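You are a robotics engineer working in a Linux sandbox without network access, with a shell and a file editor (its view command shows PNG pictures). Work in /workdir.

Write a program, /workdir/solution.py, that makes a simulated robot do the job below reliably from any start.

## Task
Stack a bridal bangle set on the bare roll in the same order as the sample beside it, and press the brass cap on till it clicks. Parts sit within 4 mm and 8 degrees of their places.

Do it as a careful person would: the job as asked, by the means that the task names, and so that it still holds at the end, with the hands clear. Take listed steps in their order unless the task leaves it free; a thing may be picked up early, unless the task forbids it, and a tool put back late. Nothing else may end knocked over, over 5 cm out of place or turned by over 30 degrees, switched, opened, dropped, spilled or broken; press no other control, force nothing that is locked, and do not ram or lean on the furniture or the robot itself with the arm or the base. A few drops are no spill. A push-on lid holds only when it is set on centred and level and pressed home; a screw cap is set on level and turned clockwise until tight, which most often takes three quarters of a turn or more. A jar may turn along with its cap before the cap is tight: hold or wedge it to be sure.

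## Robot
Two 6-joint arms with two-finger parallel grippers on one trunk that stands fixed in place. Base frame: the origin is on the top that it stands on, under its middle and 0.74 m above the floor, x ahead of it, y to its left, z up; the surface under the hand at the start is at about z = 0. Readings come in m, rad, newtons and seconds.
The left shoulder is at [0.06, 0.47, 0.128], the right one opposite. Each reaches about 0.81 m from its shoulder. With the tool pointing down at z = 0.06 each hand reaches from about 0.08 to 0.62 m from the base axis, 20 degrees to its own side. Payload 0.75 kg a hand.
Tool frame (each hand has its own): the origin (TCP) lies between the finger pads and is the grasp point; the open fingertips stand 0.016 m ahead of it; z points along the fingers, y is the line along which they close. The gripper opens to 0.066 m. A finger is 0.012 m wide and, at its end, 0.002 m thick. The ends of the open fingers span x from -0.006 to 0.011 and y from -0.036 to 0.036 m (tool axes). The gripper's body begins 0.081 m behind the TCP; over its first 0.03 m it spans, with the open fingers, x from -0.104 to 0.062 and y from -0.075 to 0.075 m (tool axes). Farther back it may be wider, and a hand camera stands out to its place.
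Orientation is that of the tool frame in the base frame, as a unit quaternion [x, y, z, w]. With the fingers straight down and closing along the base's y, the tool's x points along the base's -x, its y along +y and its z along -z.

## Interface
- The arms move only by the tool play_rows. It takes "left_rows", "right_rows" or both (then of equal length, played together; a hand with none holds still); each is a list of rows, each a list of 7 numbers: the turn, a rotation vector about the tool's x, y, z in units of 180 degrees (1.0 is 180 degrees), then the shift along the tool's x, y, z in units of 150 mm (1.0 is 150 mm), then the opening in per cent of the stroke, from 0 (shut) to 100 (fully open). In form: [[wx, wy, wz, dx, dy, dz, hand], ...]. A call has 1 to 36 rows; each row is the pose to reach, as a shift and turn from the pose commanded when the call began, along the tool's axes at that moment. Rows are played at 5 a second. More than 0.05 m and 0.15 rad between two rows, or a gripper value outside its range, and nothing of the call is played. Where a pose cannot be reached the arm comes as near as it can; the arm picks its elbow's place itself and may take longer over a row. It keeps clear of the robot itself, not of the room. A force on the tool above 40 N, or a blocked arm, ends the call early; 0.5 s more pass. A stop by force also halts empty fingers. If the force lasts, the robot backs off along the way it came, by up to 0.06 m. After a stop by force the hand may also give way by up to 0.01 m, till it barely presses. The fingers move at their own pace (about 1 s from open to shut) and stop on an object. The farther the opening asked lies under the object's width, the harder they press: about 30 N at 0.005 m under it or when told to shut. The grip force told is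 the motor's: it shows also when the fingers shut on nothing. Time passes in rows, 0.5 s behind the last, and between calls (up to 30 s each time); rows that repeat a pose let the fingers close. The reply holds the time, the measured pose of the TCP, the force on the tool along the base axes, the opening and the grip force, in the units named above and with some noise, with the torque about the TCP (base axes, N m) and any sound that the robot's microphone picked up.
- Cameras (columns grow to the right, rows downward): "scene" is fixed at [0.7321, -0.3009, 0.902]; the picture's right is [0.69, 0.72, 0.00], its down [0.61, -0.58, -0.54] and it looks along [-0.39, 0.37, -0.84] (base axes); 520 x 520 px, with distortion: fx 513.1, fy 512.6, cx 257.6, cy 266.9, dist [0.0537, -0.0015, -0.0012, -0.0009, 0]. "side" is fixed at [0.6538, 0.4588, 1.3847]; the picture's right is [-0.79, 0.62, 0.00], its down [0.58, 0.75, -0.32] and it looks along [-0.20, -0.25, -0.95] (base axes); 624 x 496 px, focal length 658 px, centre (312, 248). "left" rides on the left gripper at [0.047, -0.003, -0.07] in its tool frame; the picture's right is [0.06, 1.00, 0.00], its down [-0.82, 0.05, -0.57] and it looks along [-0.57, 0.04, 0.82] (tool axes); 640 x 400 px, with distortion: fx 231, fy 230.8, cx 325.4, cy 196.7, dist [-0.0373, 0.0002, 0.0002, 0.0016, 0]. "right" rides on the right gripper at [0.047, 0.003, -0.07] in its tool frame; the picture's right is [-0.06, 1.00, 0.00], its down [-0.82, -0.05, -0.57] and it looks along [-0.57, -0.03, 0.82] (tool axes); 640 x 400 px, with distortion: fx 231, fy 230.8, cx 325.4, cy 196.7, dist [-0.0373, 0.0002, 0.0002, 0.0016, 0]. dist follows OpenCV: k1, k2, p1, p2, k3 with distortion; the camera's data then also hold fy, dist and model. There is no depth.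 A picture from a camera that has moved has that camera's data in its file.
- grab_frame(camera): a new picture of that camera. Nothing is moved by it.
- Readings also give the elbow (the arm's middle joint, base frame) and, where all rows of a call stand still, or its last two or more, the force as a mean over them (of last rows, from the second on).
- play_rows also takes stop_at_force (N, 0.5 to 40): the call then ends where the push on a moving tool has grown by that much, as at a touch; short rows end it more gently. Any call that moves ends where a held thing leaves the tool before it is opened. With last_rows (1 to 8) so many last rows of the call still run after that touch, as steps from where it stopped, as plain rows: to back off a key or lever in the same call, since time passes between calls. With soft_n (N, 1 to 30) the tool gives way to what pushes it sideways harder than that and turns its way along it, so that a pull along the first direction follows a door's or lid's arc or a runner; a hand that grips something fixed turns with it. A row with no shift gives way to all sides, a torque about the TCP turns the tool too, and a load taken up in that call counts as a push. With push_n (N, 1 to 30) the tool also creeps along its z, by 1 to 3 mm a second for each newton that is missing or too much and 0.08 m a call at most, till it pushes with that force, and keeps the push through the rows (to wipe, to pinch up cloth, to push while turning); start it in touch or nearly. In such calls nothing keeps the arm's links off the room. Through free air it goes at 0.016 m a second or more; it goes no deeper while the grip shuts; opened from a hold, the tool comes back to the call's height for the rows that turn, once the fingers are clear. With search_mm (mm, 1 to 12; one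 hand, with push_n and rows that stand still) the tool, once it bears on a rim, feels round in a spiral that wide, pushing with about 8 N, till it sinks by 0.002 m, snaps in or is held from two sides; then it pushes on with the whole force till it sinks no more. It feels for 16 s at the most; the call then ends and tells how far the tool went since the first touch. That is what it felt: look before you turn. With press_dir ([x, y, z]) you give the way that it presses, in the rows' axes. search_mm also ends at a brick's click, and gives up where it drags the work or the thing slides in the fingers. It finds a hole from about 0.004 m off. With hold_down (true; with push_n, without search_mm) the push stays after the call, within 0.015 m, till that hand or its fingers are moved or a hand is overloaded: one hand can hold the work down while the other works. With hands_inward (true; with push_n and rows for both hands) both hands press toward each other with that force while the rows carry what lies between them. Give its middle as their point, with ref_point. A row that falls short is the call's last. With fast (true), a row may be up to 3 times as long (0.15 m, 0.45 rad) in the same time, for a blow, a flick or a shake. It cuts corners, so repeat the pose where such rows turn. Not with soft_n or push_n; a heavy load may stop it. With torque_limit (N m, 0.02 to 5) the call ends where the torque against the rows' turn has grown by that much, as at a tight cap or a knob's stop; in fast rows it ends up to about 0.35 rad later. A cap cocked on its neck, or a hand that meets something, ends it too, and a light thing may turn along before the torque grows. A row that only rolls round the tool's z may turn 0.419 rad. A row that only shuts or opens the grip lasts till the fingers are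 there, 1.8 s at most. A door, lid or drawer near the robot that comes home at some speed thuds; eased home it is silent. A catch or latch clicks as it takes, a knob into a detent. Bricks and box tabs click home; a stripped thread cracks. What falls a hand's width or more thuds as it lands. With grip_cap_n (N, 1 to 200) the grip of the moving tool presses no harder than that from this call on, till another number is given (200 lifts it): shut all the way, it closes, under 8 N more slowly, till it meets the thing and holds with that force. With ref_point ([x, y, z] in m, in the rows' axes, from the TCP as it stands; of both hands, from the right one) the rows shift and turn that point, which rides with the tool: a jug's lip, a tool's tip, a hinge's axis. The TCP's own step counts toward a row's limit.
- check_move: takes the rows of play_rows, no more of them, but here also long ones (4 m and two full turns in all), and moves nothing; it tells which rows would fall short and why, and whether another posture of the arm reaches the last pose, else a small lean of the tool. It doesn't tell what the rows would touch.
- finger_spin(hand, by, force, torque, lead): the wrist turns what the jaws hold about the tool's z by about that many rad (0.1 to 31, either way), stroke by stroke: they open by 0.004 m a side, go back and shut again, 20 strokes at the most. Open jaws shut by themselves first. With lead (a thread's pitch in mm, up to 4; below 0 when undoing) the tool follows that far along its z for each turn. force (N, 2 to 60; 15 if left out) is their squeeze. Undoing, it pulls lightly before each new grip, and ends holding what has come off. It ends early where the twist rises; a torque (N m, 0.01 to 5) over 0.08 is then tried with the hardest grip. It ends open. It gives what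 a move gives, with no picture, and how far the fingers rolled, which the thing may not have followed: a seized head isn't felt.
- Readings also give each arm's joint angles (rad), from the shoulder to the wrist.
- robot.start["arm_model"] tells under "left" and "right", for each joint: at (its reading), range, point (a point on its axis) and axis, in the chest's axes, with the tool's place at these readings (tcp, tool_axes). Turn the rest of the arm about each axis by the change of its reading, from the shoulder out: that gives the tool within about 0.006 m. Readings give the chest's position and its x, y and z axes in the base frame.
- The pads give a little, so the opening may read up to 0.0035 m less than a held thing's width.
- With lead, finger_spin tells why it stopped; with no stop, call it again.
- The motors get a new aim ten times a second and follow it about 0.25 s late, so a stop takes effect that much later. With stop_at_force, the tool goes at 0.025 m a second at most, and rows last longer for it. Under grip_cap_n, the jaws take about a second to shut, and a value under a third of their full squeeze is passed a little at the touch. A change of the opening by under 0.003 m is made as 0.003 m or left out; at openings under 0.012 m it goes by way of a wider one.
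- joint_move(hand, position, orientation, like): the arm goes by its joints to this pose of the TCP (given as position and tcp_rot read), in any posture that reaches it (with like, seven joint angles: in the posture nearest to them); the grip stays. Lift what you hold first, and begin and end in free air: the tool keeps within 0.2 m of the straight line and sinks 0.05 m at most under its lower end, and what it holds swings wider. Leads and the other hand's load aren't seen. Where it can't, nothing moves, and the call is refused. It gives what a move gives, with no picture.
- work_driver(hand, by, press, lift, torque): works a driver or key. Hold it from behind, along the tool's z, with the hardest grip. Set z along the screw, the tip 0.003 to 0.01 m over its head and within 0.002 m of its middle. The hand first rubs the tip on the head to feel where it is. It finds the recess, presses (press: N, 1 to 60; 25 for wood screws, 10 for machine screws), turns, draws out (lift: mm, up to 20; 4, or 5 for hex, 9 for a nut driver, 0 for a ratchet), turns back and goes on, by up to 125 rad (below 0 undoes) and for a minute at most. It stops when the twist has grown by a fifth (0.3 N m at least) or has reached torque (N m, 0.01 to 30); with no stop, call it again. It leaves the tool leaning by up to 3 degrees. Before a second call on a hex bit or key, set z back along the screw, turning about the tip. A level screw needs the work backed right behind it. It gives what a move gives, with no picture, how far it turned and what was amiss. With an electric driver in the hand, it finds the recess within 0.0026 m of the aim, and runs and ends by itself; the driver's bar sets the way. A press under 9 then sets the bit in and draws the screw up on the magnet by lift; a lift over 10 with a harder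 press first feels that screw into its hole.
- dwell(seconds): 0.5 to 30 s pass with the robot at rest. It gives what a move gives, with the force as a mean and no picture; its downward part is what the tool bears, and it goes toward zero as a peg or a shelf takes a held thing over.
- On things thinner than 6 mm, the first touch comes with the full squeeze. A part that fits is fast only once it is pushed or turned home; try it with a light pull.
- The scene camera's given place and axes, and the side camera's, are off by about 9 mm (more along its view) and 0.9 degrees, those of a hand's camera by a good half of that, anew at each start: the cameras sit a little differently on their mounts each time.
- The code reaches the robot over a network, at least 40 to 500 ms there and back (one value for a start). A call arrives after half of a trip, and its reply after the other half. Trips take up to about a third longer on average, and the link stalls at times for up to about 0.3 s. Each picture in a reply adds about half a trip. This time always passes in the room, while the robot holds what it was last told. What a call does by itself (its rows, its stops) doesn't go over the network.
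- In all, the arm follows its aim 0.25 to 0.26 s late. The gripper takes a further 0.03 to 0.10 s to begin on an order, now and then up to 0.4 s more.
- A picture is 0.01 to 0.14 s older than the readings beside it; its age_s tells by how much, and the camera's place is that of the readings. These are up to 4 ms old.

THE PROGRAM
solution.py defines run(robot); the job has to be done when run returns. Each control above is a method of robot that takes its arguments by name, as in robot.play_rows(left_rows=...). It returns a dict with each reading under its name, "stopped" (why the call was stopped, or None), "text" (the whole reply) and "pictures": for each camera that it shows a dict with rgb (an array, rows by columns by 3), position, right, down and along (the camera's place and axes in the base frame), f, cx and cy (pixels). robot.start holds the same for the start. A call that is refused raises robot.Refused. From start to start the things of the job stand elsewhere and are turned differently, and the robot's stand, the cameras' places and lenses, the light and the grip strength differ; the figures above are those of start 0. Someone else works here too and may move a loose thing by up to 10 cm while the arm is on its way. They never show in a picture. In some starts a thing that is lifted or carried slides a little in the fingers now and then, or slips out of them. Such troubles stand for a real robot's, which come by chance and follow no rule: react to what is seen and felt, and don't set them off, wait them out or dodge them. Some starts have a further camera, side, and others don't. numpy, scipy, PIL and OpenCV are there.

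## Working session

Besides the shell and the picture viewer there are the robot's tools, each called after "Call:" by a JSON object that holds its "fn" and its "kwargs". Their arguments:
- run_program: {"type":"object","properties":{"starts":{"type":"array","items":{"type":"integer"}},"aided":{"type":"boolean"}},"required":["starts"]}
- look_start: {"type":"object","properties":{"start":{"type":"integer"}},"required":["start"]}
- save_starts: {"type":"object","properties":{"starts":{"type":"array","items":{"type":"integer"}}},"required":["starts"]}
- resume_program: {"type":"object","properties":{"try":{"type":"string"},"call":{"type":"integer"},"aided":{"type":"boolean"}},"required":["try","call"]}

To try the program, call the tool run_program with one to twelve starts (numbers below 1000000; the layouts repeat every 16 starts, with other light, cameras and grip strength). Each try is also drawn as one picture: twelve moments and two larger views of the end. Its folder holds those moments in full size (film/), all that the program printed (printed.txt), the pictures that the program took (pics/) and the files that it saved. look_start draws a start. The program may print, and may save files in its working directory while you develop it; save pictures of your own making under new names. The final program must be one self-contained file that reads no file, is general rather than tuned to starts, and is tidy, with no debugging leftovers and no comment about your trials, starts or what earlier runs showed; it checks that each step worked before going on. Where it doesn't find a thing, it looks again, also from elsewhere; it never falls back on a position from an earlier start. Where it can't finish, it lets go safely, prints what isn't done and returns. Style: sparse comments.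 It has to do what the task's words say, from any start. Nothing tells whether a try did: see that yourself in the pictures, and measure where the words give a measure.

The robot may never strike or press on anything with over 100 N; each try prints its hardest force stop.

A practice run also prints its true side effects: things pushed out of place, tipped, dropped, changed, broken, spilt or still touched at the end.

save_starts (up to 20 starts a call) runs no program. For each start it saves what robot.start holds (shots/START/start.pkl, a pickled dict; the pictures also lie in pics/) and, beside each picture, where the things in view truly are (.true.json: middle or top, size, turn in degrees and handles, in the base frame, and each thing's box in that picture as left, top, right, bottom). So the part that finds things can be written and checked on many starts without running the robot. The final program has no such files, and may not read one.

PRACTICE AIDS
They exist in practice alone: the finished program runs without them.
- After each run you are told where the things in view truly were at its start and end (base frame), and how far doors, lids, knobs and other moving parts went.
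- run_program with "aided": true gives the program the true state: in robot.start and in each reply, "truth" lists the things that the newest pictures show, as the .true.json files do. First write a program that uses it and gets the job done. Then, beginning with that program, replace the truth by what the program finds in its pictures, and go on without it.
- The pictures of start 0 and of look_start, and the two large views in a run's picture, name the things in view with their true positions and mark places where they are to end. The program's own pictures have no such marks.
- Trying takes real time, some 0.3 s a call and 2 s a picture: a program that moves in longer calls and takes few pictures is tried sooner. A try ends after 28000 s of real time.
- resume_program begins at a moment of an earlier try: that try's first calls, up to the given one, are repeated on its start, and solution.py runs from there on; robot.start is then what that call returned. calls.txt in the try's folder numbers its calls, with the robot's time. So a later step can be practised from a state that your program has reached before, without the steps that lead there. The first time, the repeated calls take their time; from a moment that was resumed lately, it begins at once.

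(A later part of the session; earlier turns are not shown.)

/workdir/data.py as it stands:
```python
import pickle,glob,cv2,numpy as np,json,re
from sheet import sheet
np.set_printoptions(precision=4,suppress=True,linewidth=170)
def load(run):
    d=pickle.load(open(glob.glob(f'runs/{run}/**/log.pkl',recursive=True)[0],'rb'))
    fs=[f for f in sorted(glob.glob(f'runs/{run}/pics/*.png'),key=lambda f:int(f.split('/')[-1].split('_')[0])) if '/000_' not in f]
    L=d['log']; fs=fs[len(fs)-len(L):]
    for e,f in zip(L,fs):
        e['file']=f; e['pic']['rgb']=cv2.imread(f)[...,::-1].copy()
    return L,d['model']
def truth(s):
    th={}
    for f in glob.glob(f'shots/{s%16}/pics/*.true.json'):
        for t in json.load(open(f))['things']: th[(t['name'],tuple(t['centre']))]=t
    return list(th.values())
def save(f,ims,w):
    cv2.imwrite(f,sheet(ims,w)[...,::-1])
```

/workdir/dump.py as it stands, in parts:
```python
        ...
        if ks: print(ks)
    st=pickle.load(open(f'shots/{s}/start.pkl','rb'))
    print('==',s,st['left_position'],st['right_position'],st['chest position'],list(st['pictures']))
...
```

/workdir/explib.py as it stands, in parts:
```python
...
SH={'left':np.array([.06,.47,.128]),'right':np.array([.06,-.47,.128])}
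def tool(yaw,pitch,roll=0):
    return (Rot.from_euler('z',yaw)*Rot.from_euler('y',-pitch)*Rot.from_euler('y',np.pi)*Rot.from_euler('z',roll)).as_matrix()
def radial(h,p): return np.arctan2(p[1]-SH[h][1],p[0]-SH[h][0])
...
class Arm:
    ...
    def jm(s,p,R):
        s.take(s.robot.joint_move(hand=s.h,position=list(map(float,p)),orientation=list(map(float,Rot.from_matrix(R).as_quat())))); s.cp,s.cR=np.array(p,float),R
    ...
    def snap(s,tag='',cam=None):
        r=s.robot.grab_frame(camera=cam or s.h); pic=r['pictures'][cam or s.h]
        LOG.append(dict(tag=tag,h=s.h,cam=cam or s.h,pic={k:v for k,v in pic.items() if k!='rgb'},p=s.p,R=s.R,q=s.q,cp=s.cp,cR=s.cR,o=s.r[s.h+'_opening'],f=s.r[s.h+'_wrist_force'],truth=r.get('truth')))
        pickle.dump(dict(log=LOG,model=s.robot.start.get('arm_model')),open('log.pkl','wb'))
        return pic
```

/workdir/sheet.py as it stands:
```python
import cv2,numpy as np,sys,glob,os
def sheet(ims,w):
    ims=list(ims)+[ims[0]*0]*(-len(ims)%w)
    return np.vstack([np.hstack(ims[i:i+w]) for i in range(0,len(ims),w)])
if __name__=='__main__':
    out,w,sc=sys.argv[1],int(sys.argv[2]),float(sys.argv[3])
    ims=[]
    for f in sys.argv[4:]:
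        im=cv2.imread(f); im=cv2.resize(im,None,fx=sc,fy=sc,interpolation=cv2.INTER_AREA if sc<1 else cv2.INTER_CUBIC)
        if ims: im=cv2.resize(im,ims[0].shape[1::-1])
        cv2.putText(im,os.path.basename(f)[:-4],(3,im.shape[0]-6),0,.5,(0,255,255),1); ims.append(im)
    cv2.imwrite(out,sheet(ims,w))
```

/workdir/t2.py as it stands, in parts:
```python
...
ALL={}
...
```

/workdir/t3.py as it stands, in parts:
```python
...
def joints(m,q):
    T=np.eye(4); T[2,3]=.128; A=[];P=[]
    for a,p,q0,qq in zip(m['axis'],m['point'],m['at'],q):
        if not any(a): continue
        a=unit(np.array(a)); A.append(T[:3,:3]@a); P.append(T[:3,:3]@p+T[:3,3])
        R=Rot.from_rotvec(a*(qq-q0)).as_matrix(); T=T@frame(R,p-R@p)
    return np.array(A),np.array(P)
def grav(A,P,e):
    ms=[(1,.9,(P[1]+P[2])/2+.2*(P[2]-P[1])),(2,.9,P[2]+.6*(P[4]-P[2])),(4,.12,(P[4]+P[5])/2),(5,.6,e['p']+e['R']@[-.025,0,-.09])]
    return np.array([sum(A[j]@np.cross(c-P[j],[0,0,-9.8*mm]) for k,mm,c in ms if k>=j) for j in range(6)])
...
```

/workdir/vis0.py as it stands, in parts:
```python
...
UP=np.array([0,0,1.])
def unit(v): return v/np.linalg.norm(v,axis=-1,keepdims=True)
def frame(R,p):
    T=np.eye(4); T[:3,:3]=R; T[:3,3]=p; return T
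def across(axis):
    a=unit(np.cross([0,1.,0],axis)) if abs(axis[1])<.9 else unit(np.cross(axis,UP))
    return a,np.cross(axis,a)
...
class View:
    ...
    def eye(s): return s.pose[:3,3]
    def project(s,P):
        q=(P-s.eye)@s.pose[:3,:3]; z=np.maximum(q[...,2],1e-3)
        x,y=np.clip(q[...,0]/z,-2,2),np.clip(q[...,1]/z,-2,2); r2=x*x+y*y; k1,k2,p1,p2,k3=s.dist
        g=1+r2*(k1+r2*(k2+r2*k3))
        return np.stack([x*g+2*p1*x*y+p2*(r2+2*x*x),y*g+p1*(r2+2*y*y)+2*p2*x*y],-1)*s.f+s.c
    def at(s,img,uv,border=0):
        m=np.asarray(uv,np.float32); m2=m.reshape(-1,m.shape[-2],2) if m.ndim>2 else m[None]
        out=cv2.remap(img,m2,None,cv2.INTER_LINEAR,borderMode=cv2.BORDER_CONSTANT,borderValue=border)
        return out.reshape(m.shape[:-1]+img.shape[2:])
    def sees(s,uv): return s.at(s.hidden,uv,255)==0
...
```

View /workdir/v/a.png

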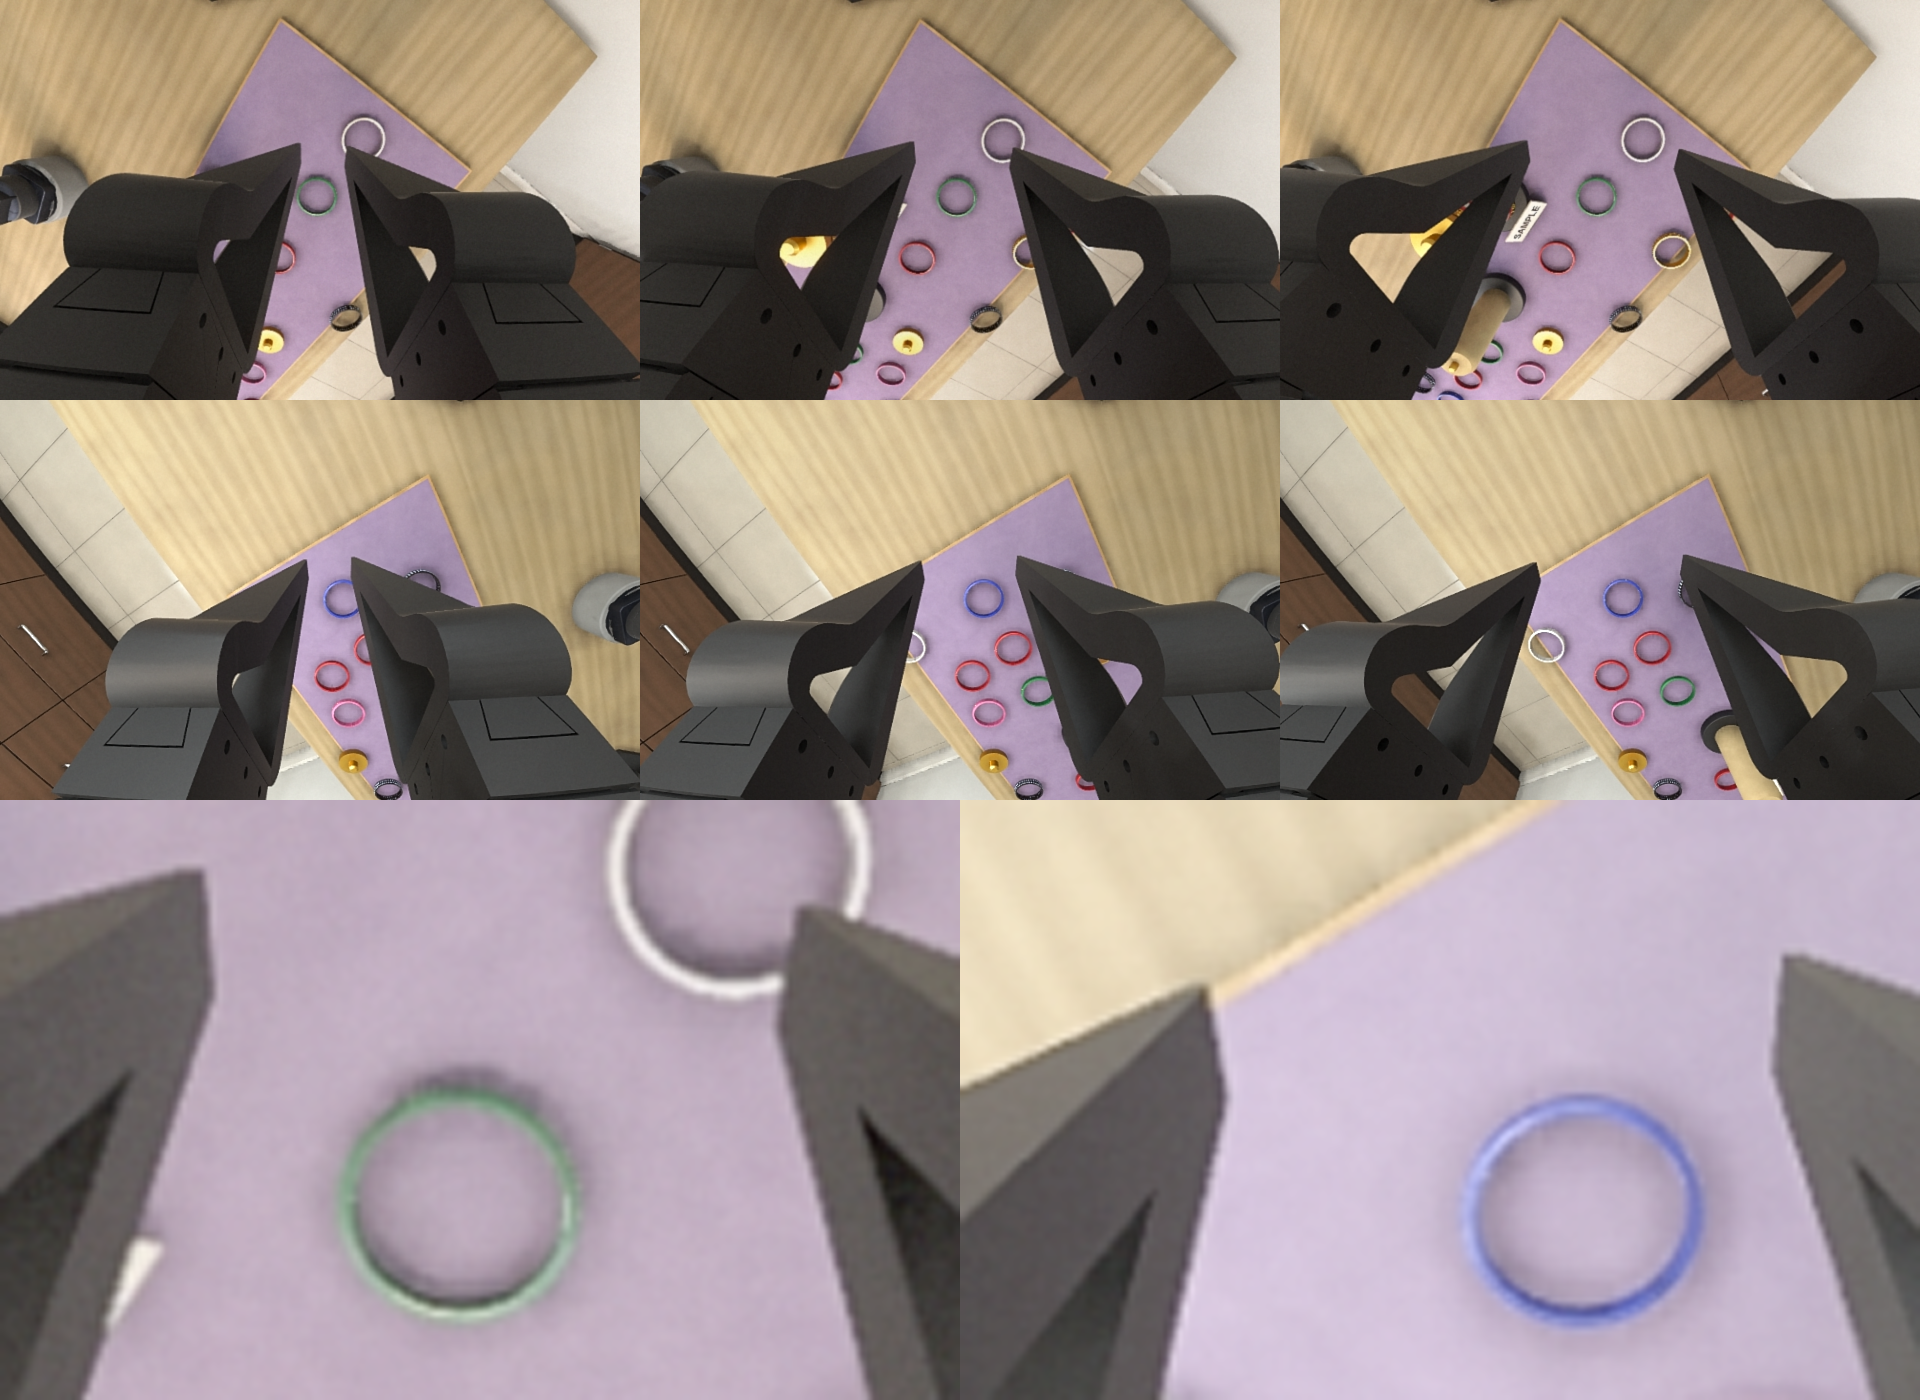

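```bash
cd /workdir; cat > t4.py <<'E'
from data import *; from vis0 import *
from scipy.optimize import least_squares
def nominal(h):
    s=1 if h=='left' else -1
    r=unit(np.array([.0597*s,.9982,0])); a=unit(np.array([-.574,.0343*s,.8182])); R=Rot.from_matrix(np.array([r,np.cross(a,r),a]).T).as_matrix()
    return frame(R,[.0472,-.0028*s,-.0694])
cams={}
for s in range(16):
    st=pickle.load(open(f'shots/{s}/start.pkl','rb'))
    for h in('left','right'): cams[s,h]=[(st['pictures'][h],st[h+'_opening'])]
for s in (0,2,5):
    for e in load(f'003_start{s}')[0]:
        if e['tag']=='fingers' and e['o']>.01: cams[s,e['h']].append((e['pic'],e['o']))
def edges(pic):
    g=cv2.GaussianBlur(pic['rgb'].astype(np.float32).mean(2),(0,0),.6); th=.45*np.median(g[:130])
    m=cv2.morphologyEx((g<th).astype(np.uint8),cv2.MORPH_OPEN,np.ones((3,3),np.uint8)); m[:125]=0
    m=cv2.morphologyEx(((m>0)&(pic['rgb'][...,0].astype(int)-pic['rgb'][...,2]<22)).astype(np.uint8),cv2.MORPH_OPEN,np.ones((3,3),np.uint8)); m[245:]=0
    out=[]
    for sg in(-1,1):
        mm=m.copy()
        if sg<0: mm[:,322:]=0
        else: mm[:,:322]=0
        lab,n=ndimage.label(mm); mm=lab==np.argmax(np.bincount(lab.ravel())[1:])+1
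        ys,xs=np.nonzero(mm); i=np.argmin(ys+sg*xs*.7); ax,ay=xs[i],ys[i]
        pts=[(0,(x,ys[xs==x].min()),(0,-1)) for x in range(ax+sg*8,ax+sg*48,sg*4) if (xs==x).any()]
        pts+=[(1 if y<ay+17 else 2,(sg*(sg*xs[ys==y]).min(),y),(-sg,0)) for y in [*range(ay+4,ay+15,2),*range(ay+28,240,5)] if (ys==y).any()]
        for k,p,n in pts:
            t=np.arange(-4,4.1,.25); pr=ndimage.map_coordinates(g,[p[1]+n[1]*t,p[0]+n[0]*t],order=1)
            lv=(pr[:4].mean()+pr[-4:].mean())/2
            if pr[-4:].mean()-pr[:4].mean()>50 and np.ptp(pr[-6:])<15: out.append((sg,k,*(np.array(p)+np.array(n)*np.interp(lv,np.maximum.accumulate(pr),t))))
    return np.array(out)
D={k:[(View(p),o,edges(p)) for p,o in v] for k,v in cams.items()}
def model(x):
    A=np.array([x[0],x[1],x[2]]);B=np.array([x[3],x[1],x[2]]); return np.array([[[x[4],x[5],-10],[x[0],x[8],x[2]]],[A,B],[B,[x[6],x[7],-20]]])*1e-3
S=np.r_[.0035,.0035,.006,[.006]*3]
def f(x):
    M=model(x); out=[]
    for i,(k,V) in enumerate(D.items()):
        y=x[9+6*i:15+6*i]; T=nominal(k[1])@frame(Rot.from_rotvec(y[3:]*S[3:]).as_matrix(),y[:3]*S[:3]); out.append(y*.3)
        for v,o,E in V:
            v.pose=T; P=M[E[:,1].astype(int)]+[0,o/2,0]; P[...,1]*=E[:,:1]
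            u=v.project(P); d=unit(u[:,1]-u[:,0]); q=E[:,2:]-u[:,0]; out.append(d[:,0]*q[:,1]-d[:,1]*q[:,0])
    return np.concatenate(out)
x0=np.r_[8,0,16,-4,18,12,-9,0,2,np.zeros(6*len(D))]
r=least_squares(f,x0,loss='soft_l1',f_scale=2,max_nfev=15); r=least_squares(f,r.x,loss='cauchy',f_scale=.5,max_nfev=30)
print(model(r.x)*1e3,np.median(abs(r.fun)))
Y=r.x[9:].reshape(-1,6)*S*np.r_[[1e3]*3,[57.3]*3]
for k,y in zip(D,Y):
    if k[0] in(0,2,5): print(k,np.round(y,1))
print(Y.mean(0),Y.std(0),abs(Y).max(0))
E
time python3 t4.py
```

```text
[[[ 15.2289  12.95   -10.    ]
  [  9.8306   2.2704  15.6668]]

 [[  9.8306  -0.0072  15.6668]
  [  0.1168  -0.0072  15.6668]]

 [[  0.1168  -0.0072  15.6668]
  [-12.7436   3.5593 -20.    ]]] 0.0826268582105758
(0, 'left') [-0.  -4.8  2.3 -0.  -0.2  0. ]
(0, 'right') [ 2.4 -0.1 -7.3 -0.7 -0.4 -0.1]
(2, 'left') [ 0.4  4.5 -8.8  0.2  0.4  0.1]
(2, 'right') [-0.5 -4.2  3.4  0.   0.  -0.3]
(5, 'left') [ 1.6 -1.  -3.9  0.4  0.2 -0.1]
(5, 'right') [ -2.   -0.8 -12.4   0.2  -0.   -0.2]
[ 0.6211 -0.176  -0.2034 -0.0207 -0.0405 -0.069 ] [2.7843 2.9464 7.048  0.1829 0.2364 0.2413] [ 5.9844  5.1912 14.1841  0.6517  0.7774  0.6927]/workdir/vis0.py:5: RuntimeWarning: invalid value encountered in divide
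  def unit(v): return v/np.linalg.norm(v,axis=-1,keepdims=True)

real	0m43.630s
user	0m48.062s
sys	0m0.272s
```

```bash
cd /workdir; cat > t5.py <<'E'
exec(open('t3.py').read().split('for key,')[0])
MOUNT={('003_start0','left'):[0,-4.8,2.3],('003_start0','right'):[2.4,-.1,-7.3],('003_start2','left'):[.4,4.5,-8.8],('003_start2','right'):[-.5,-4.2,3.4],('003_start5','left'):[1.6,-1,-3.9],('003_start5','right'):[-2,-.8,-12.4]}
POSE={}
for key,(m,V) in ALL.items():
    D=[]
    for e,O in V:
        A,P=joints(m,e['q']); v=View(e['pic'])
        D.append((v.pose,A,P,grav(A,P,e),np.array([o[0] for o in O]),np.array([o[1] for o in O]),e))
    S=np.r_[[.03]*6,[.0007]*3,[.008]*3,0,.003,.003,.0,.01,.0,[.004]*3,[.01]*3]
    def pose(x,T,A,P,g):
        dq=x[:6]+x[12:18]*g
        w=dq@A+x[21:24]; t=dq@np.cross(A,T[:3,3]-P)+x[18:21]+np.cross(x[21:24],T[:3,3]-P[0])
        R=Rot.from_rotvec(w).as_matrix()@T[:3,:3]; p=T[:3,3]+t+R@(x[6:9]+np.array(MOUNT[key])*1e-3); return R@Rot.from_rotvec(x[9:12]).as_matrix(),p
    def f(y):
        out=[]
        for T,A,P,g,a,b,e in D:
            if len(a): R,p=pose(y*S,T,A,P,g); out.append(((unit((b-p)@R)-unit(a))*np.minimum(231,800*np.linalg.norm(a,axis=1))[:,None]).ravel())
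        return np.r_[np.concatenate(out),y*.4]
    r=least_squares(f,np.zeros(24),loss='soft_l1',f_scale=1); x=r.x*S
    print(key,'rms %.2f'%np.sqrt(1.5*np.mean(r.fun[:-24]**2)),np.round(np.degrees(x[:6]),1),np.round(x[6:9]*1e3,1),np.round(np.degrees(x[9:12]),1),np.round(np.degrees(x[12:18]),1),np.round(x[18:21]*1e3,1),np.round(np.degrees(x[21:24]),1))
    for T,A,P,g,a,b,e in D: POSE[e['file']]=frame(*pose(x,T,A,P,g))
pickle.dump(POSE,open('pose.pkl','wb'))
E
python3 t5.py; cat > t6.py <<'E'
from data import *; from vis0 import *
POSE=pickle.load(open('pose.pkl','rb'))
def draw(e,c,circles,zc,half=70,k=4):
    v=View(e['pic'],POSE[e['file']]); u=np.round(v.project(np.r_[c[:2],zc]))
    im=cv2.resize(cv2.getRectSubPix(v.rgb,(2*half+1,2*half+1),tuple(u)),None,fx=k,fy=k,interpolation=cv2.INTER_CUBIC)
    ph=np.linspace(0,2*np.pi,48)
    for r,z in circles:
        for p in (v.project(np.c_[c[0]+r*1e-3*np.cos(ph),c[1]+r*1e-3*np.sin(ph),0*ph+z*1e-3])-u+half+.5)*k: cv2.circle(im,(int(p[0]),int(p[1])),1,(0,0,255),-1)
    return im
L,_=load('003_start2'); T={t['name']:np.array(t['centre']) for t in truth(2)}
R=[e for e in L if e['tag']=='roll']
ims=[draw(R[i],T['bare bangle roll'],[(48,9),(48,21),(24.5,21),(24.5,131),(20,139),(4.5,139),(4.5,147)],.12) for i in (1,5,7,9)]
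ims+=[draw([e for e in L if e['tag']=='sample'][2],T['sample bangle set']-[.008,0,0],[(48,9),(48,21),(30,21),(30,133),(28,139),(28,148),(8,162)],z) for z in(.04,.13)]
save('v/a.png',ims,3)
E
python3 t6.py
```

```text
('003_start0', 'left') rms 0.40 [-0.1 -0.  -0.8  0.2  2.9 -3.2] [ 0.2 -0.2  0. ] [-0.9 -0.3 -0.1] [ 0.   0.   0.2  0.  -0.6 -0. ] [ 9.4 -0.8 -2.3] [-0.1 -0.1  0. ]
('003_start0', 'right') rms 0.32 [-0.3  0.7  0.6  0.9 -0.4  0.7] [0.2 0.7 0.7] [-0.9 -0.2 -0.2] [-0.  -0.  -0.3  0.   0.2  0. ] [-1.4 -0.8 -0.2] [ 0.4  0.3 -0. ]
('003_start2', 'left') rms 0.36 [-0.3 -0.3  0.   0.7  1.1 -2. ] [0.7 0.7 0.9] [0.1 0.2 0. ] [-0.  -0.  -0.  -0.  -0.2 -0. ] [ 2.2 -0.2 -1.3] [-0.1  0.2  0. ]
('003_start2', 'right') rms 0.25 [ 0.2  0.4  0.2 -0.7  1.2 -2.3] [0.4 0.6 0.6] [-0.2  0.1 -0.3] [ 0.  -0.   0.   0.  -0.3  0. ] [ 6.2 -0.4 -1.7] [-0.  -0.6  0. ]
('003_start5', 'left') rms 0.37 [ 0.7  0.5 -0.2 -2.4  0.1 -0.2] [-0.1  0.9  0.4] [0.3 0.  0.1] [-0.  -0.  -0.1  0.  -0.2  0. ] [-0.2 -1.6 -2.7] [ 0.2 -0.5 -0.1]
('003_start5', 'right') rms 0.27 [ 0.8 -0.3 -0.2 -2.2 -1.2 -4.9] [0.  1.2 1.3] [ 0.2  0.1 -0.3] [-0.   0.  -0.1  0.  -0.1  0. ] [-5.9  0.9 -3.2] [0.1 0.5 0.1]
```

View /workdir/v/a.png

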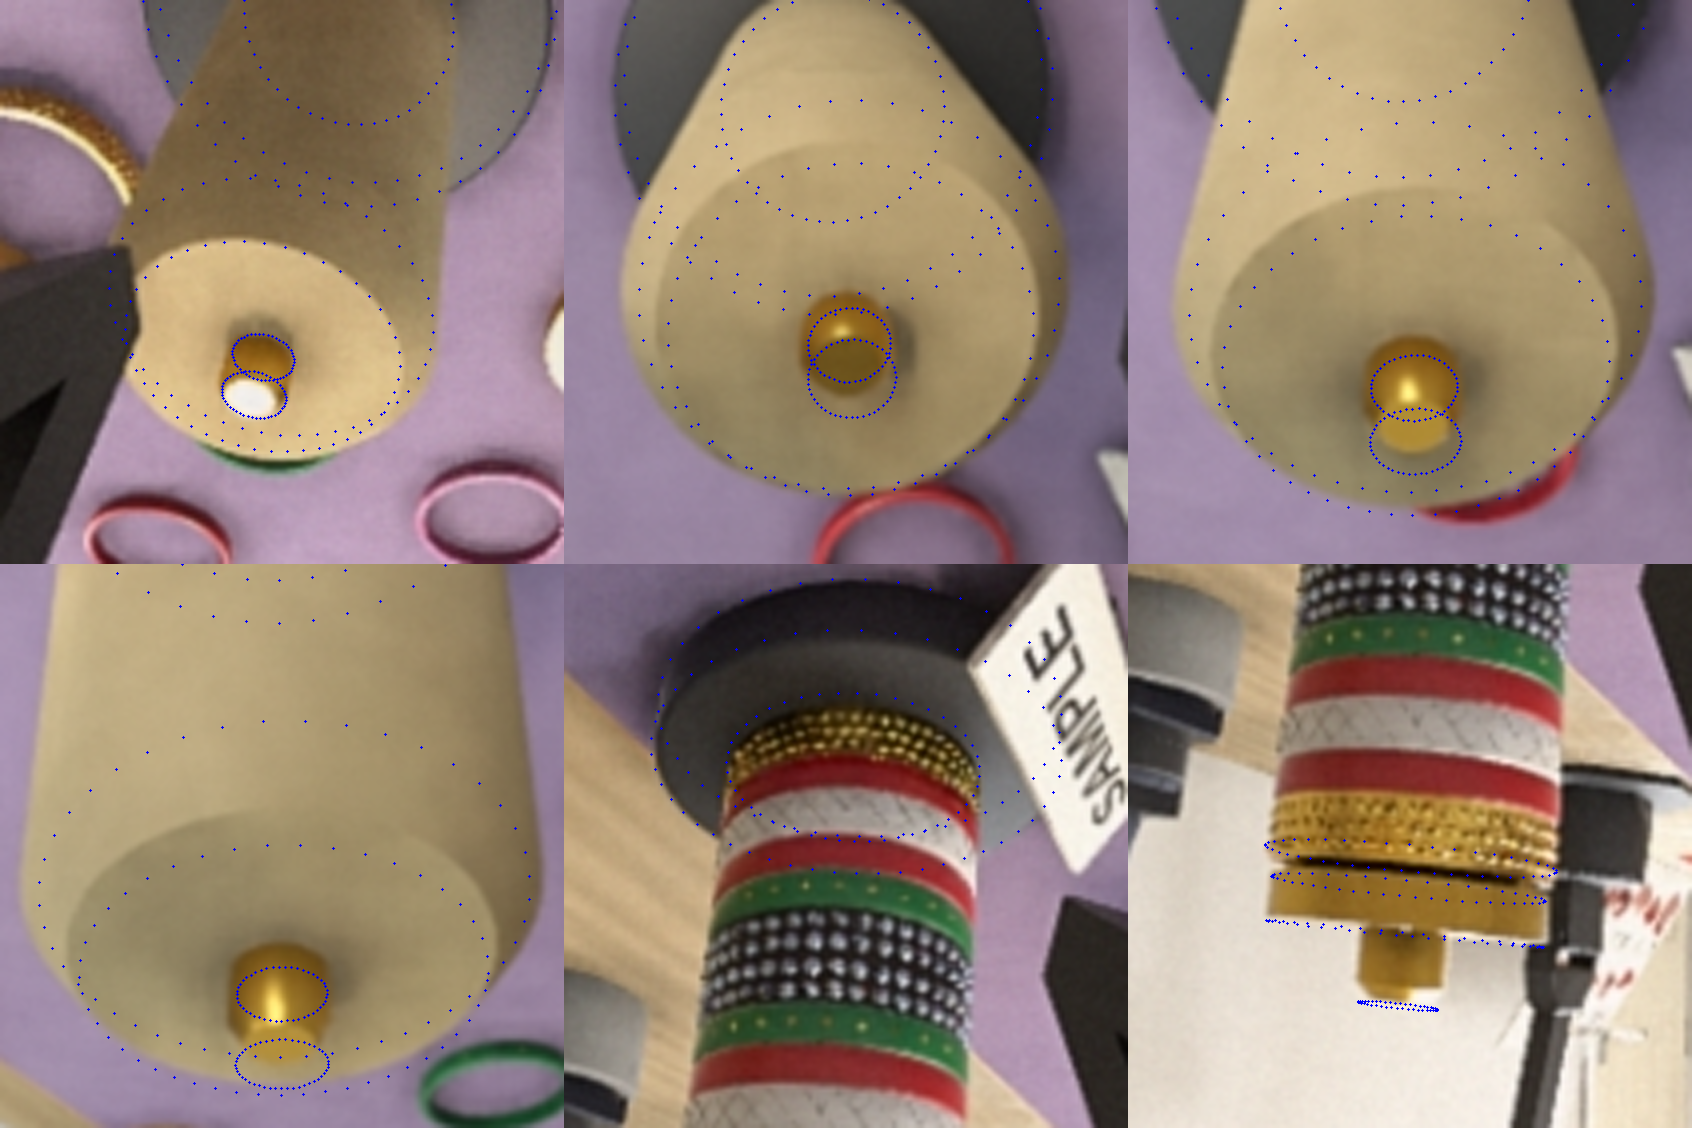

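```bash
cd /workdir; cat > vis1.py <<'E'
from vis0 import *
def circle(c,ax,r,z,n=72):
    a,b=across(ax); phi=np.arange(n)*2*np.pi/n
    return c+ax*z+r*(np.outer(np.cos(phi),a)+np.outer(np.sin(phi),b))
def outward(uv):
    t=np.roll(uv,-1,0)-np.roll(uv,1,0)+1e-9; n=unit(np.stack([t[:,1],-t[:,0]],1))
    return n*np.sign(((uv-uv.mean(0))*n).sum())
def hull(view,c,ax,prof,n=90):
    P=np.vstack([circle(c,ax,r*1e-3,z*1e-3) for r,z in prof]); uv=view.project(P)
    i=cv2.convexHull(uv.astype(np.float32),returnPoints=False).ravel(); i=np.r_[i,i[0]]
    s=np.r_[0,np.cumsum(np.linalg.norm(np.diff(uv[i],axis=0),axis=1))]; t=np.linspace(0,s[-1],int(np.clip(s[-1]/2,12,n)),endpoint=False)
    return np.stack([np.interp(t,s,P[i,k]) for k in range(3)],1)
def ring_curves(view,c,ax,h,ri,ro,rs):
    a=h/2; P=hull(view,c,ax,[(rs,-a),((rs+2*ro)/3,-a*.6),(ro,0),((rs+2*ro)/3,a*.6),(rs,a)]); out=[(P,outward(view.project(P)))]
    for z in(a*1e-3,-a*1e-3):
        P=circle(c,ax,ri*1e-3,z); ray=P-view.eye; Q=P-ray*(2*z/(ray@ax))[:,None]
        ok=np.linalg.norm(Q-(c-ax*z),axis=1)<ri*1e-3; out.append((P[ok],-outward(view.project(P))[ok]))
    return [(np.vstack([o[0] for o in out]),np.vstack([o[1] for o in out]))]
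def solid_curves(view,c,ax,parts):
    out=[]; cover=np.zeros_like(view.hidden)
    for prof in parts[::-1]:
        P=hull(view,c,ax,prof,120); uv=view.project(P); ok=view.at(cover,uv)==0
        out.append((P[ok],outward(uv)[ok])); poly=np.round(uv).astype(np.int32); cv2.fillPoly(cover,[poly],255); cv2.polylines(cover,[poly],True,255,3)
    return out
def find_edges(view,P,nr,w):
    uv=view.project(P); inset=(.0017*view.f[0]/np.linalg.norm(P-view.eye,axis=1))[:,None]
    ok=view.sees(uv+3*nr)&view.sees(uv-inset*nr)
    if ok.sum()<5: return None
    P,uv,nr,inset=P[ok],uv[ok],nr[ok],inset[ok]
    s=np.arange(-np.ceil(w)-2,np.ceil(w)+2.1,.5); line=uv[:,None]+nr[:,None]*s[None,:,None]
    F=view.at(view.feat,line); C=view.at(view.lin,line)
    fg=view.at(view.feat,uv-inset*nr); bg=view.at(view.feat,np.vstack([uv+nr*(w*.5+1),uv+nr*(w+2)]))
    X=F.reshape(-1,3)
    pf,pb=[(1/(1+((X*X).sum(1)[:,None]+(S*S).sum(1)-2*X@S.T)/.01)**2).mean(1).reshape(F.shape[:2]) for S in(fg,bg)]; p=pf/(pf+pb)
    g=np.zeros(F.shape[:2]); g[:,1:-1]=np.linalg.norm(C[:,2:]-C[:,:-2],axis=-1)
    sc=np.zeros_like(g); sc[:,3:-3]=np.sqrt(g[:,3:-3])*np.maximum(p[:,:-6]-p[:,6:]+.1,0)
    sc[:,1:-1]*=(g[:,1:-1]>=g[:,2:])&(g[:,1:-1]>=g[:,:-2])
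    sc*=np.exp(-.5*(s/w)**2)*(g>.02)
    k=np.clip(sc.argmax(1),1,len(s)-2); i=np.arange(len(k)); good=sc[i,k]>.02
    off=s[k]+.25*(g[i,k-1]-g[i,k+1])/np.minimum(g[i,k-1]-2*g[i,k]+g[i,k+1],-1e-6)*good
    return P,nr,off,good*np.minimum(sc[i,k]/.15,1),fg
def fit2(view,curves,c,ax,reach=5,tilt_sd=.15,pos_sd=.02):
    if not hasattr(view,'lin'): view.lin=cv2.GaussianBlur(view.rgb.astype(np.float32)@np.array([[1/3,1/3,1/3],[1.6,-1.6,0],[.8,.8,-1.6]],np.float32).T/130,(0,0),.6)
    c0,ax0=c.copy(),ax.copy()
    for w in (reach,reach*.6,2.5,2):
        E=[find_edges(view,P,nr,w) if len(P) else None for P,nr in curves(view,c,ax)]
        ids=np.concatenate([[i]*len(e[0]) for i,e in enumerate(E) if e] or [[]])
        if len(ids)<20: return None
        P,nr,off,base,fg=map(np.concatenate,zip(*[e for e in E if e])); uv=view.project(P)
        a,b=across(ax)
        moves=[np.eye(3)[j]+0*P for j in range(3)]+[np.cross(a,P-c),np.cross(b,P-c)]
        J=np.stack([((view.project(P+m*1e-5)-uv)*nr).sum(1)/1e-5 for m in moves],1)
        pri=np.r_[[1/pos_sd**2]*3,[1/tilt_sd**2]*2]; back=np.cross(ax,ax0); x0=np.r_[c0-c,back@a,back@b]
        x=np.zeros(5)
        for sd in (w,w/2,max(w/4,.6),.6):
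            W=base/(1+((off-J@x)/sd)**2)**2 if sd>.6 else base/(1+((off-J@x)/1.2)**2)**2
            x=np.linalg.solve(J.T@(J*W[:,None])+np.diag(pri),J.T@(W*off)+pri*x0)
        c=c+x[:3]; ax=Rot.from_rotvec(a*x[3]+b*x[4]).apply(ax)
    res=off-J@x; hit=(base>0)&(abs(res)<1); k=base>.3
    return dict(c=c,ax=ax,q=hit.mean(),pts=(uv+nr*off[:,None])[k],ids=ids[k],nr=nr[k])
E
cat > t7.py <<'E'
from data import *; from vis1 import *
POSE=pickle.load(open('pose.pkl','rb'))
RUNS={s:load(f'003_start{s}')[0] for s in(0,2,5)}
def shape(name,obs,mk,x0,sd):
    x=np.array(x0,float); n=len(x)
    for it in range(3):
        H=np.diag(1/np.array(sd)**2); g=H@(np.array(x0)-x); Q=[]; DC=[]
        for v,c in obs:
            r=fit2(v,mk(x),c,UP,5)
            if r is None or (it and r['q']<.5): continue
            Q.append(r['q']); DC.append(np.r_[(r['c']-c)*1e3,r['ax'][:2]*57.3])
            def res(y):
                cs=mk(x+y[:n])(v,r['c']+y[n:n+3]*1e-3,unit(r['ax']+np.r_[y[n+3:]/57.3,0])); out=[]
                for i,(P,nr) in enumerate(cs):
                    m=r['ids']==i; p=r['pts'][m]
                    if not len(p): continue
                    u=v.project(P); j=(((p[:,None]-u)**2).sum(-1)+1e3*(r['nr'][m]@nr.T<.5)).argmin(1); out.append(((p-u[j])*unit(nr[j]+r['nr'][m])).sum(1))
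                return np.concatenate(out)
            r0=res(np.zeros(n+5)); J=np.stack([(res(e*.2)-res(-e*.2))/.4 for e in np.eye(n+5)],1); W=1/(1+(r0/1)**2)**2
            A=J.T@(J*W[:,None]); b=-J.T@(W*r0); pr=np.r_[1,1,1,1,1]/1.**2; A[n:,n:]+=np.diag(pr); b[n:]-=pr*DC[-1]
            K=A[:n,n:]@np.linalg.inv(A[n:,n:]); H=H+A[:n,:n]-K@A[n:,:n]; g=g+b[:n]-K@b[n:]
        x=x+np.linalg.solve(H,g)
    print(name,len(Q),np.round(x,2),'q',np.round(np.sort(Q)[[0,len(Q)//2]],2),'mean',np.round(np.mean(DC,0),1),'sd',np.round(np.std(DC,0),1))
def get(name,tags,zc=None):
    out=[]
    for s,L in RUNS.items():
        for e in L:
            if not e['tag'].startswith(tags): continue
            v=View(e['pic'],POSE[e['file']])
            for t in e['truth']:
                if name in t['name'] and t['tilt']<2:
                    c=np.array(t['centre']); c[2]=zc or c[2]; u=v.project(c)
                    if abs(u[0]-320)<90 and 20<u[1]<(150 if not zc else 200): out.append((v,c))
    return out
for nm,h in [('red b',8),('green',8),('white',10),('black',10),('gold',12)]:
    shape(nm,get(nm,('low','mid')),lambda x:lambda v,c,a:ring_curves(v,c,a,*x),[h,26.3,29.9,28.8],[.01,2,2,2])
shape('roll',get('bare',('roll',),.137),lambda x:lambda v,c,a:solid_curves(v,c,a,[[(48,-x[0]),(48,-x[1]-1.5),(46.5,-x[1])],[(x[2],-x[1]),(x[2],-x[3]),(x[4],0)],[(x[5],0),(x[5],x[6]-1.5),(x[5]-1.5,x[6])]]),[128,114,25.5,10,21.5,5,9],[2]*7)
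shape('cap',get('brass',('low','mid','roll','survey'),.0135),lambda x:lambda v,c,a:solid_curves(v,c,a,[[(x[0],-x[1]/2),(x[0],x[1]/2)]]),[28,9],[2]*2)
E
time python3 t7.py
```

```text
red b 23 [ 8.   26.97 29.72 29.11] q [0.86 0.92] mean [ 0.2 -0.3 -0.   0.4  0. ] sd [0.4 0.5 1.3 0.5 0.4]
green 11 [ 8.   27.09 29.71 29.23] q [0.82 0.88] mean [ 0.3 -0.4  0.1  0.6 -0.3] sd [0.3 0.4 1.1 0.6 0.4]
white 12 [10.   26.87 29.91 29.27] q [0.89 0.96] mean [ 0.1 -0.3 -0.2  0.2  0. ] sd [0.3 0.4 1.1 0.3 0.2]
black 9 [10.   26.79 29.36 29.  ] q [0.76 0.86] mean [ 0.2 -0.6 -0.5 -0.1  0.1] sd [0.5 0.5 0.8 0.8 0.8]
gold 13 [12.   26.96 29.68 29.24] q [0.91 0.95] mean [ 0.  -0.3 -0.4  0.  -0.1] sd [0.5 0.2 0.9 0.2 0.2]
roll 24 [129.23 114.64  25.93   5.89  21.68   4.81   8.21] q [0.9  0.95] mean [ 0.2 -0.7  0.4 -0.  -0. ] sd [0.5 0.6 0.5 0.2 0.3]
cap 31 [28.41  8.6 ] q [0.61 0.94] mean [1.  1.  0.2 0.5 0.9] sd [1.6 2.  3.  2.7 1.7]
real	0m17.923s
user	0m32.693s
sys	0m0.371s
```

```bash
cd /workdir; cat explib.py - > solution.py <<'E'
def run(robot):
    out=[]
    A={h:Arm(robot,h) for h in SH}
    for h,a in A.items():
        a.jm(a.p,a.R); a.go(np.array([.36,SH[h][1],.28]),tool(0,0))
    rng=np.random.default_rng(0)
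    for h,a in A.items():
        sg=1 if h=='left' else -1
        def go(p,R=None,**k):
            p0,R0=a.p,a.R; a.go(p,R,**k); out.append(dict(h=h,p0=p0,R0=R0,p=a.p,R=a.R,cp=a.cp,cR=a.cR,q=a.q,k=k,f=a.r[h+'_wrist_force']))
        for (x,y,pi) in [(.45,.45,0),(.5,.15,.3),(.52,0,.7)]:
            p=np.array([x,sg*y,.2]); R=tool(radial(h,p),pi)
            go(p,R)
            for st,ho in((.005,1),(.02,2)):
                for z in(.18,.16,.14,.12,.10,.08): go([x,sg*y,z],step=st,hold=ho)
                go(a.cp,hold=2)
                for z in(.1,.15,.2): go([x,sg*y,z],step=st,hold=ho)
            for i in range(12): go(p-[0,0,.03]+rng.normal(0,.006,3),step=.005)
        go(np.array([.45,sg*.2,.28]),tool(-sg*.5,.3)); go(np.array([.36,SH[h][1],.28]),tool(0,0))
    pickle.dump(out,open('lag.pkl','wb'))
E
cat > t8.py <<'E'
from data import *; from vis0 import *; from explib import SH; import sys
def joints(h,p,R):
    z=R[:,2]; w=p-z*.1997; d=w-SH[h]; sp=np.linalg.norm(d); side=unit(np.cross(UP,d)); a=(.306**2-.3**2+sp**2)/2/sp
    e=SH[h]+a*d/sp+np.sqrt(.306**2-a*a)*np.cross(d/sp,side); f=unit(w-e)
    return np.array([UP,side,side,f,unit(np.cross(f,z)),z]),np.array([SH[h],SH[h],e,w,w,w])
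def dq(h,p0,R0,p1,R1):
    w=Rot.from_matrix(R1@R0.T).as_rotvec(); pm=(p0+p1)/2
    A,P=joints(h,pm,Rot.from_rotvec(w/2).as_matrix()@R0); return np.linalg.solve(np.vstack([np.cross(A,pm-P).T,A.T]),np.r_[p1-p0,w])
def grav(h,p,R):
    A,P=joints(h,p,R); ms=[(1,.8,.3*P[1]+.7*P[2]),(2,.75,.4*P[2]+.6*P[3]),(4,.75,p+R@[-.02,0,-.11])]
    return np.array([sum(A[j]@np.cross(c-P[j],[0,0,9.8*mm]) for k,mm,c in ms if k>=j) for j in range(6)])
if __name__=='__main__':
  for f in sorted(glob.glob('runs/004*/lag.pkl')):
    O=pickle.load(open(f,'rb'))
    for h in SH:
        E=[e for e in O if e['h']==h]
        lag=np.array([dq(h,e['p'],e['R'],e['cp'],e['cR']) for e in E])*1e3; mv=np.array([dq(h,e['p0'],e['R0'],e['p'],e['R']) for e in E])*1e3; G=np.array([grav(h,e['p'],e['R']) for e in E])
        if f.endswith('1/lag.pkl') and h=='left':
            for e,l,m,g in list(zip(E,lag,mv,G))[33:66]: print(np.round((e['p']-e['cp'])*1e3,1),np.round(l).astype(int),np.round(m).astype(int),np.round(g[[1,2,4]],1),e['f'])
        s=''
        for j in range(6):
            k=(abs(mv[:,j])>3)&(abs(mv).max(1)<250); X=np.c_[G[k,j],np.sign(mv[k,j])]
            if k.sum()<3: continue
            x=np.linalg.lstsq(X,lag[k,j],rcond=1e-2)[0]; s+=' | %d: %.1f %.1f ±%.1f'%(j,*x,np.std(X@x-lag[k,j]))
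        print(f[5:16],h,s)
E
```

```text
(no output)
```

Call:
{"fn": "run_program", "kwargs": {"starts": [1,3,4]}}

```text
start 1: the program ran to its end; ended at 391 s after 206 calls; force stops 0; side effects: none; picture: runs/004_start1/film.png
truly, at the start (base frame, m): bare bangle roll middle [0.316, 0.024, 0.078], turned 168.0 degrees; beaded gold bangle middle [0.259, -0.088, 0.015], turned 88.0 degrees; red bangle middle [0.535, 0.368, 0.012], turned -2.0 degrees; carved white bangle middle [0.491, -0.291, 0.014], turned -47.0 degrees; red bangle middle [0.365, 0.169, 0.013], turned 88.0 degrees; green bangle middle [0.357, -0.091, 0.013], turned 88.0 degrees; studded black bangle middle [0.466, 0.128, 0.014], turned -87.0 degrees; studded black bangle middle [0.256, -0.186, 0.014], turned 88.0 degrees; green bangle middle [0.368, 0.267, 0.013], turned 88.0 degrees; red bangle middle [0.364, -0.192, 0.013], turned 167.0 degrees; carved white bangle middle [0.407, 0.461, 0.013], turned -42.0 degrees; red bangle middle [0.452, -0.192, 0.013], turned 88.0 degrees; beaded gold bangle middle [0.531, 0.287, 0.014], turned 165.0 degrees; brass roll cap middle [0.479, 0.04, 0.021], turned -7.0 degrees; sample bangle set middle [0.249, 0.202, 0.085], turned 88.0 degrees; purple work board middle [0.349, 0.039, 0.005], turned 88.0 degrees
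truly, at the end (base frame, m): bare bangle roll middle [0.316, 0.024, 0.078], turned 168.0 degrees; beaded gold bangle middle [0.259, -0.088, 0.015], turned 88.0 degrees; red bangle middle [0.535, 0.368, 0.012], turned -2.0 degrees; carved white bangle middle [0.491, -0.291, 0.014], turned -47.0 degrees; red bangle middle [0.365, 0.169, 0.013], turned 88.0 degrees; green bangle middle [0.357, -0.091, 0.013], turned 88.0 degrees; studded black bangle middle [0.466, 0.128, 0.014], turned -87.0 degrees; studded black bangle middle [0.256, -0.186, 0.014], turned 88.0 degrees; green bangle middle [0.368, 0.267, 0.013], turned 88.0 degrees; red bangle middle [0.364, -0.192, 0.013], turned 167.0 degrees; carved white bangle middle [0.407, 0.461, 0.013], turned -42.0 degrees; red bangle middle [0.452, -0.192, 0.013], turned 88.0 degrees; beaded gold bangle middle [0.531, 0.287, 0.014], turned 165.0 degrees; brass roll cap middle [0.479, 0.04, 0.021], turned -7.0 degrees; blue bangle middle [0.351, -0.287, 0.013], turned 88.0 degrees; boxed cuff middle [0.235, -0.645, 0.034], turned 180.0 degrees

start 3: the program ran to its end; ended at 340 s after 206 calls; force stops 0; side effects: none; picture: runs/004_start3/film.png
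truly, at the start (base frame, m): bare bangle roll middle [0.31, 0.118, 0.078], turned 90.0 degrees; beaded gold bangle middle [0.227, -0.024, 0.015], turned -65.0 degrees; red bangle middle [0.435, 0.425, 0.013], turned 143.0 degrees; carved white bangle middle [0.492, -0.29, 0.013], turned 36.0 degrees; red bangle middle [0.352, 0.248, 0.013], turned 90.0 degrees; green bangle middle [0.361, -0.008, 0.013], turned -95.0 degrees; studded black bangle middle [0.439, 0.229, 0.014], turned 87.0 degrees; studded black bangle middle [0.254, -0.11, 0.014], turned 90.0 degrees; green bangle middle [0.369, 0.328, 0.013], turned 80.0 degrees; red bangle middle [0.352, -0.11, 0.013], turned 90.0 degrees; carved white bangle middle [0.368, 0.529, 0.014], turned -20.0 degrees; red bangle middle [0.45, -0.11, 0.013], turned 90.0 degrees; beaded gold bangle middle [0.473, 0.335, 0.015], turned -169.0 degrees; brass roll cap middle [0.412, 0.103, 0.021], turned -90.0 degrees; sample bangle set middle [0.235, 0.278, 0.085], turned 90.0 degrees; purple work board middle [0.34, 0.118, 0.005], turned 90.0 degrees
truly, at the end (base frame, m): bare bangle roll middle [0.31, 0.118, 0.078], turned 90.0 degrees; beaded gold bangle middle [0.227, -0.024, 0.015], turned -65.0 degrees; red bangle middle [0.435, 0.425, 0.013], turned 143.0 degrees; carved white bangle middle [0.492, -0.29, 0.013], turned 36.0 degrees; red bangle middle [0.352, 0.248, 0.013], turned 90.0 degrees; green bangle middle [0.361, -0.008, 0.013], turned -95.0 degrees; studded black bangle middle [0.439, 0.229, 0.014], turned 87.0 degrees; studded black bangle middle [0.254, -0.11, 0.014], turned 90.0 degrees; green bangle middle [0.369, 0.328, 0.013], turned 80.0 degrees; red bangle middle [0.352, -0.11, 0.013],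 turned 90.0 degrees; carved white bangle middle [0.368, 0.529, 0.014], turned -20.0 degrees; red bangle middle [0.45, -0.11, 0.013], turned 90.0 degrees; beaded gold bangle middle [0.473, 0.335, 0.015], turned -169.0 degrees; brass roll cap middle [0.412, 0.103, 0.021], turned -90.0 degrees; boxed cuff middle [0.235, -0.545, 0.034], turned 180.0 degrees; sample bangle set middle [0.235, 0.278, 0.085], turned 90.0 degrees

start 4: the program ran to its end; ended at 360 s after 206 calls; force stops 0; side effects: none; picture: runs/004_start4/film.png
truly, at the start (base frame, m): bare bangle roll middle [0.315, 0.029, 0.078], turned 85.0 degrees; beaded gold bangle middle [0.221, -0.073, 0.015], turned 158.0 degrees; red bangle middle [0.441, 0.418, 0.013], turned 101.0 degrees; carved white bangle middle [0.5, -0.328, 0.012], turned 117.0 degrees; red bangle middle [0.345, 0.186, 0.013], turned 89.0 degrees; green bangle middle [0.34, -0.074, 0.013], turned 89.0 degrees; studded black bangle middle [0.444, 0.224, 0.014], turned -160.0 degrees; studded black bangle middle [0.249, -0.2, 0.014], turned -169.0 degrees; green bangle middle [0.347, 0.284, 0.013], turned 89.0 degrees; red bangle middle [0.331, -0.18, 0.013], turned -89.0 degrees; carved white bangle middle [0.349, 0.382, 0.014], turned 89.0 degrees; red bangle middle [0.472, -0.159, 0.013], turned 169.0 degrees; beaded gold bangle middle [0.51, 0.312, 0.014], turned -161.0 degrees; brass roll cap middle [0.46, 0.003, 0.021], turned -91.0 degrees; sample bangle set middle [0.229, 0.219, 0.085], turned 89.0 degrees; pink bangle middle [0.438, -0.076, 0.013], turned 89.0 degrees
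truly, at the end (base frame, m): bare bangle roll middle [0.315, 0.029, 0.078], turned 85.0 degrees; beaded gold bangle middle [0.221, -0.073, 0.015], turned 158.0 degrees; red bangle middle [0.441, 0.418, 0.013], turned 101.0 degrees; carved white bangle middle [0.5, -0.328, 0.012], turned 117.0 degrees; red bangle middle [0.345, 0.186, 0.013], turned 89.0 degrees; green bangle middle [0.34, -0.074, 0.013], turned 89.0 degrees; studded black bangle middle [0.444, 0.224, 0.014], turned -160.0 degrees; studded black bangle middle [0.249, -0.2, 0.014], turned -169.0 degrees; green bangle middle [0.347, 0.284, 0.013], turned 89.0 degrees; red bangle middle [0.331, -0.18, 0.013], turned -89.0 degrees; carved white bangle middle [0.349, 0.382, 0.014], turned 89.0 degrees; red bangle middle [0.472, -0.159, 0.013], turned 169.0 degrees; beaded gold bangle middle [0.51, 0.312, 0.014], turned -161.0 degrees; brass roll cap middle [0.46, 0.003, 0.021], turned -91.0 degrees; boxed cuff middle [0.235, -0.645, 0.034], turned 180.0 degrees; blue bangle middle [0.335, -0.27, 0.013], turned 89.0 degrees
```

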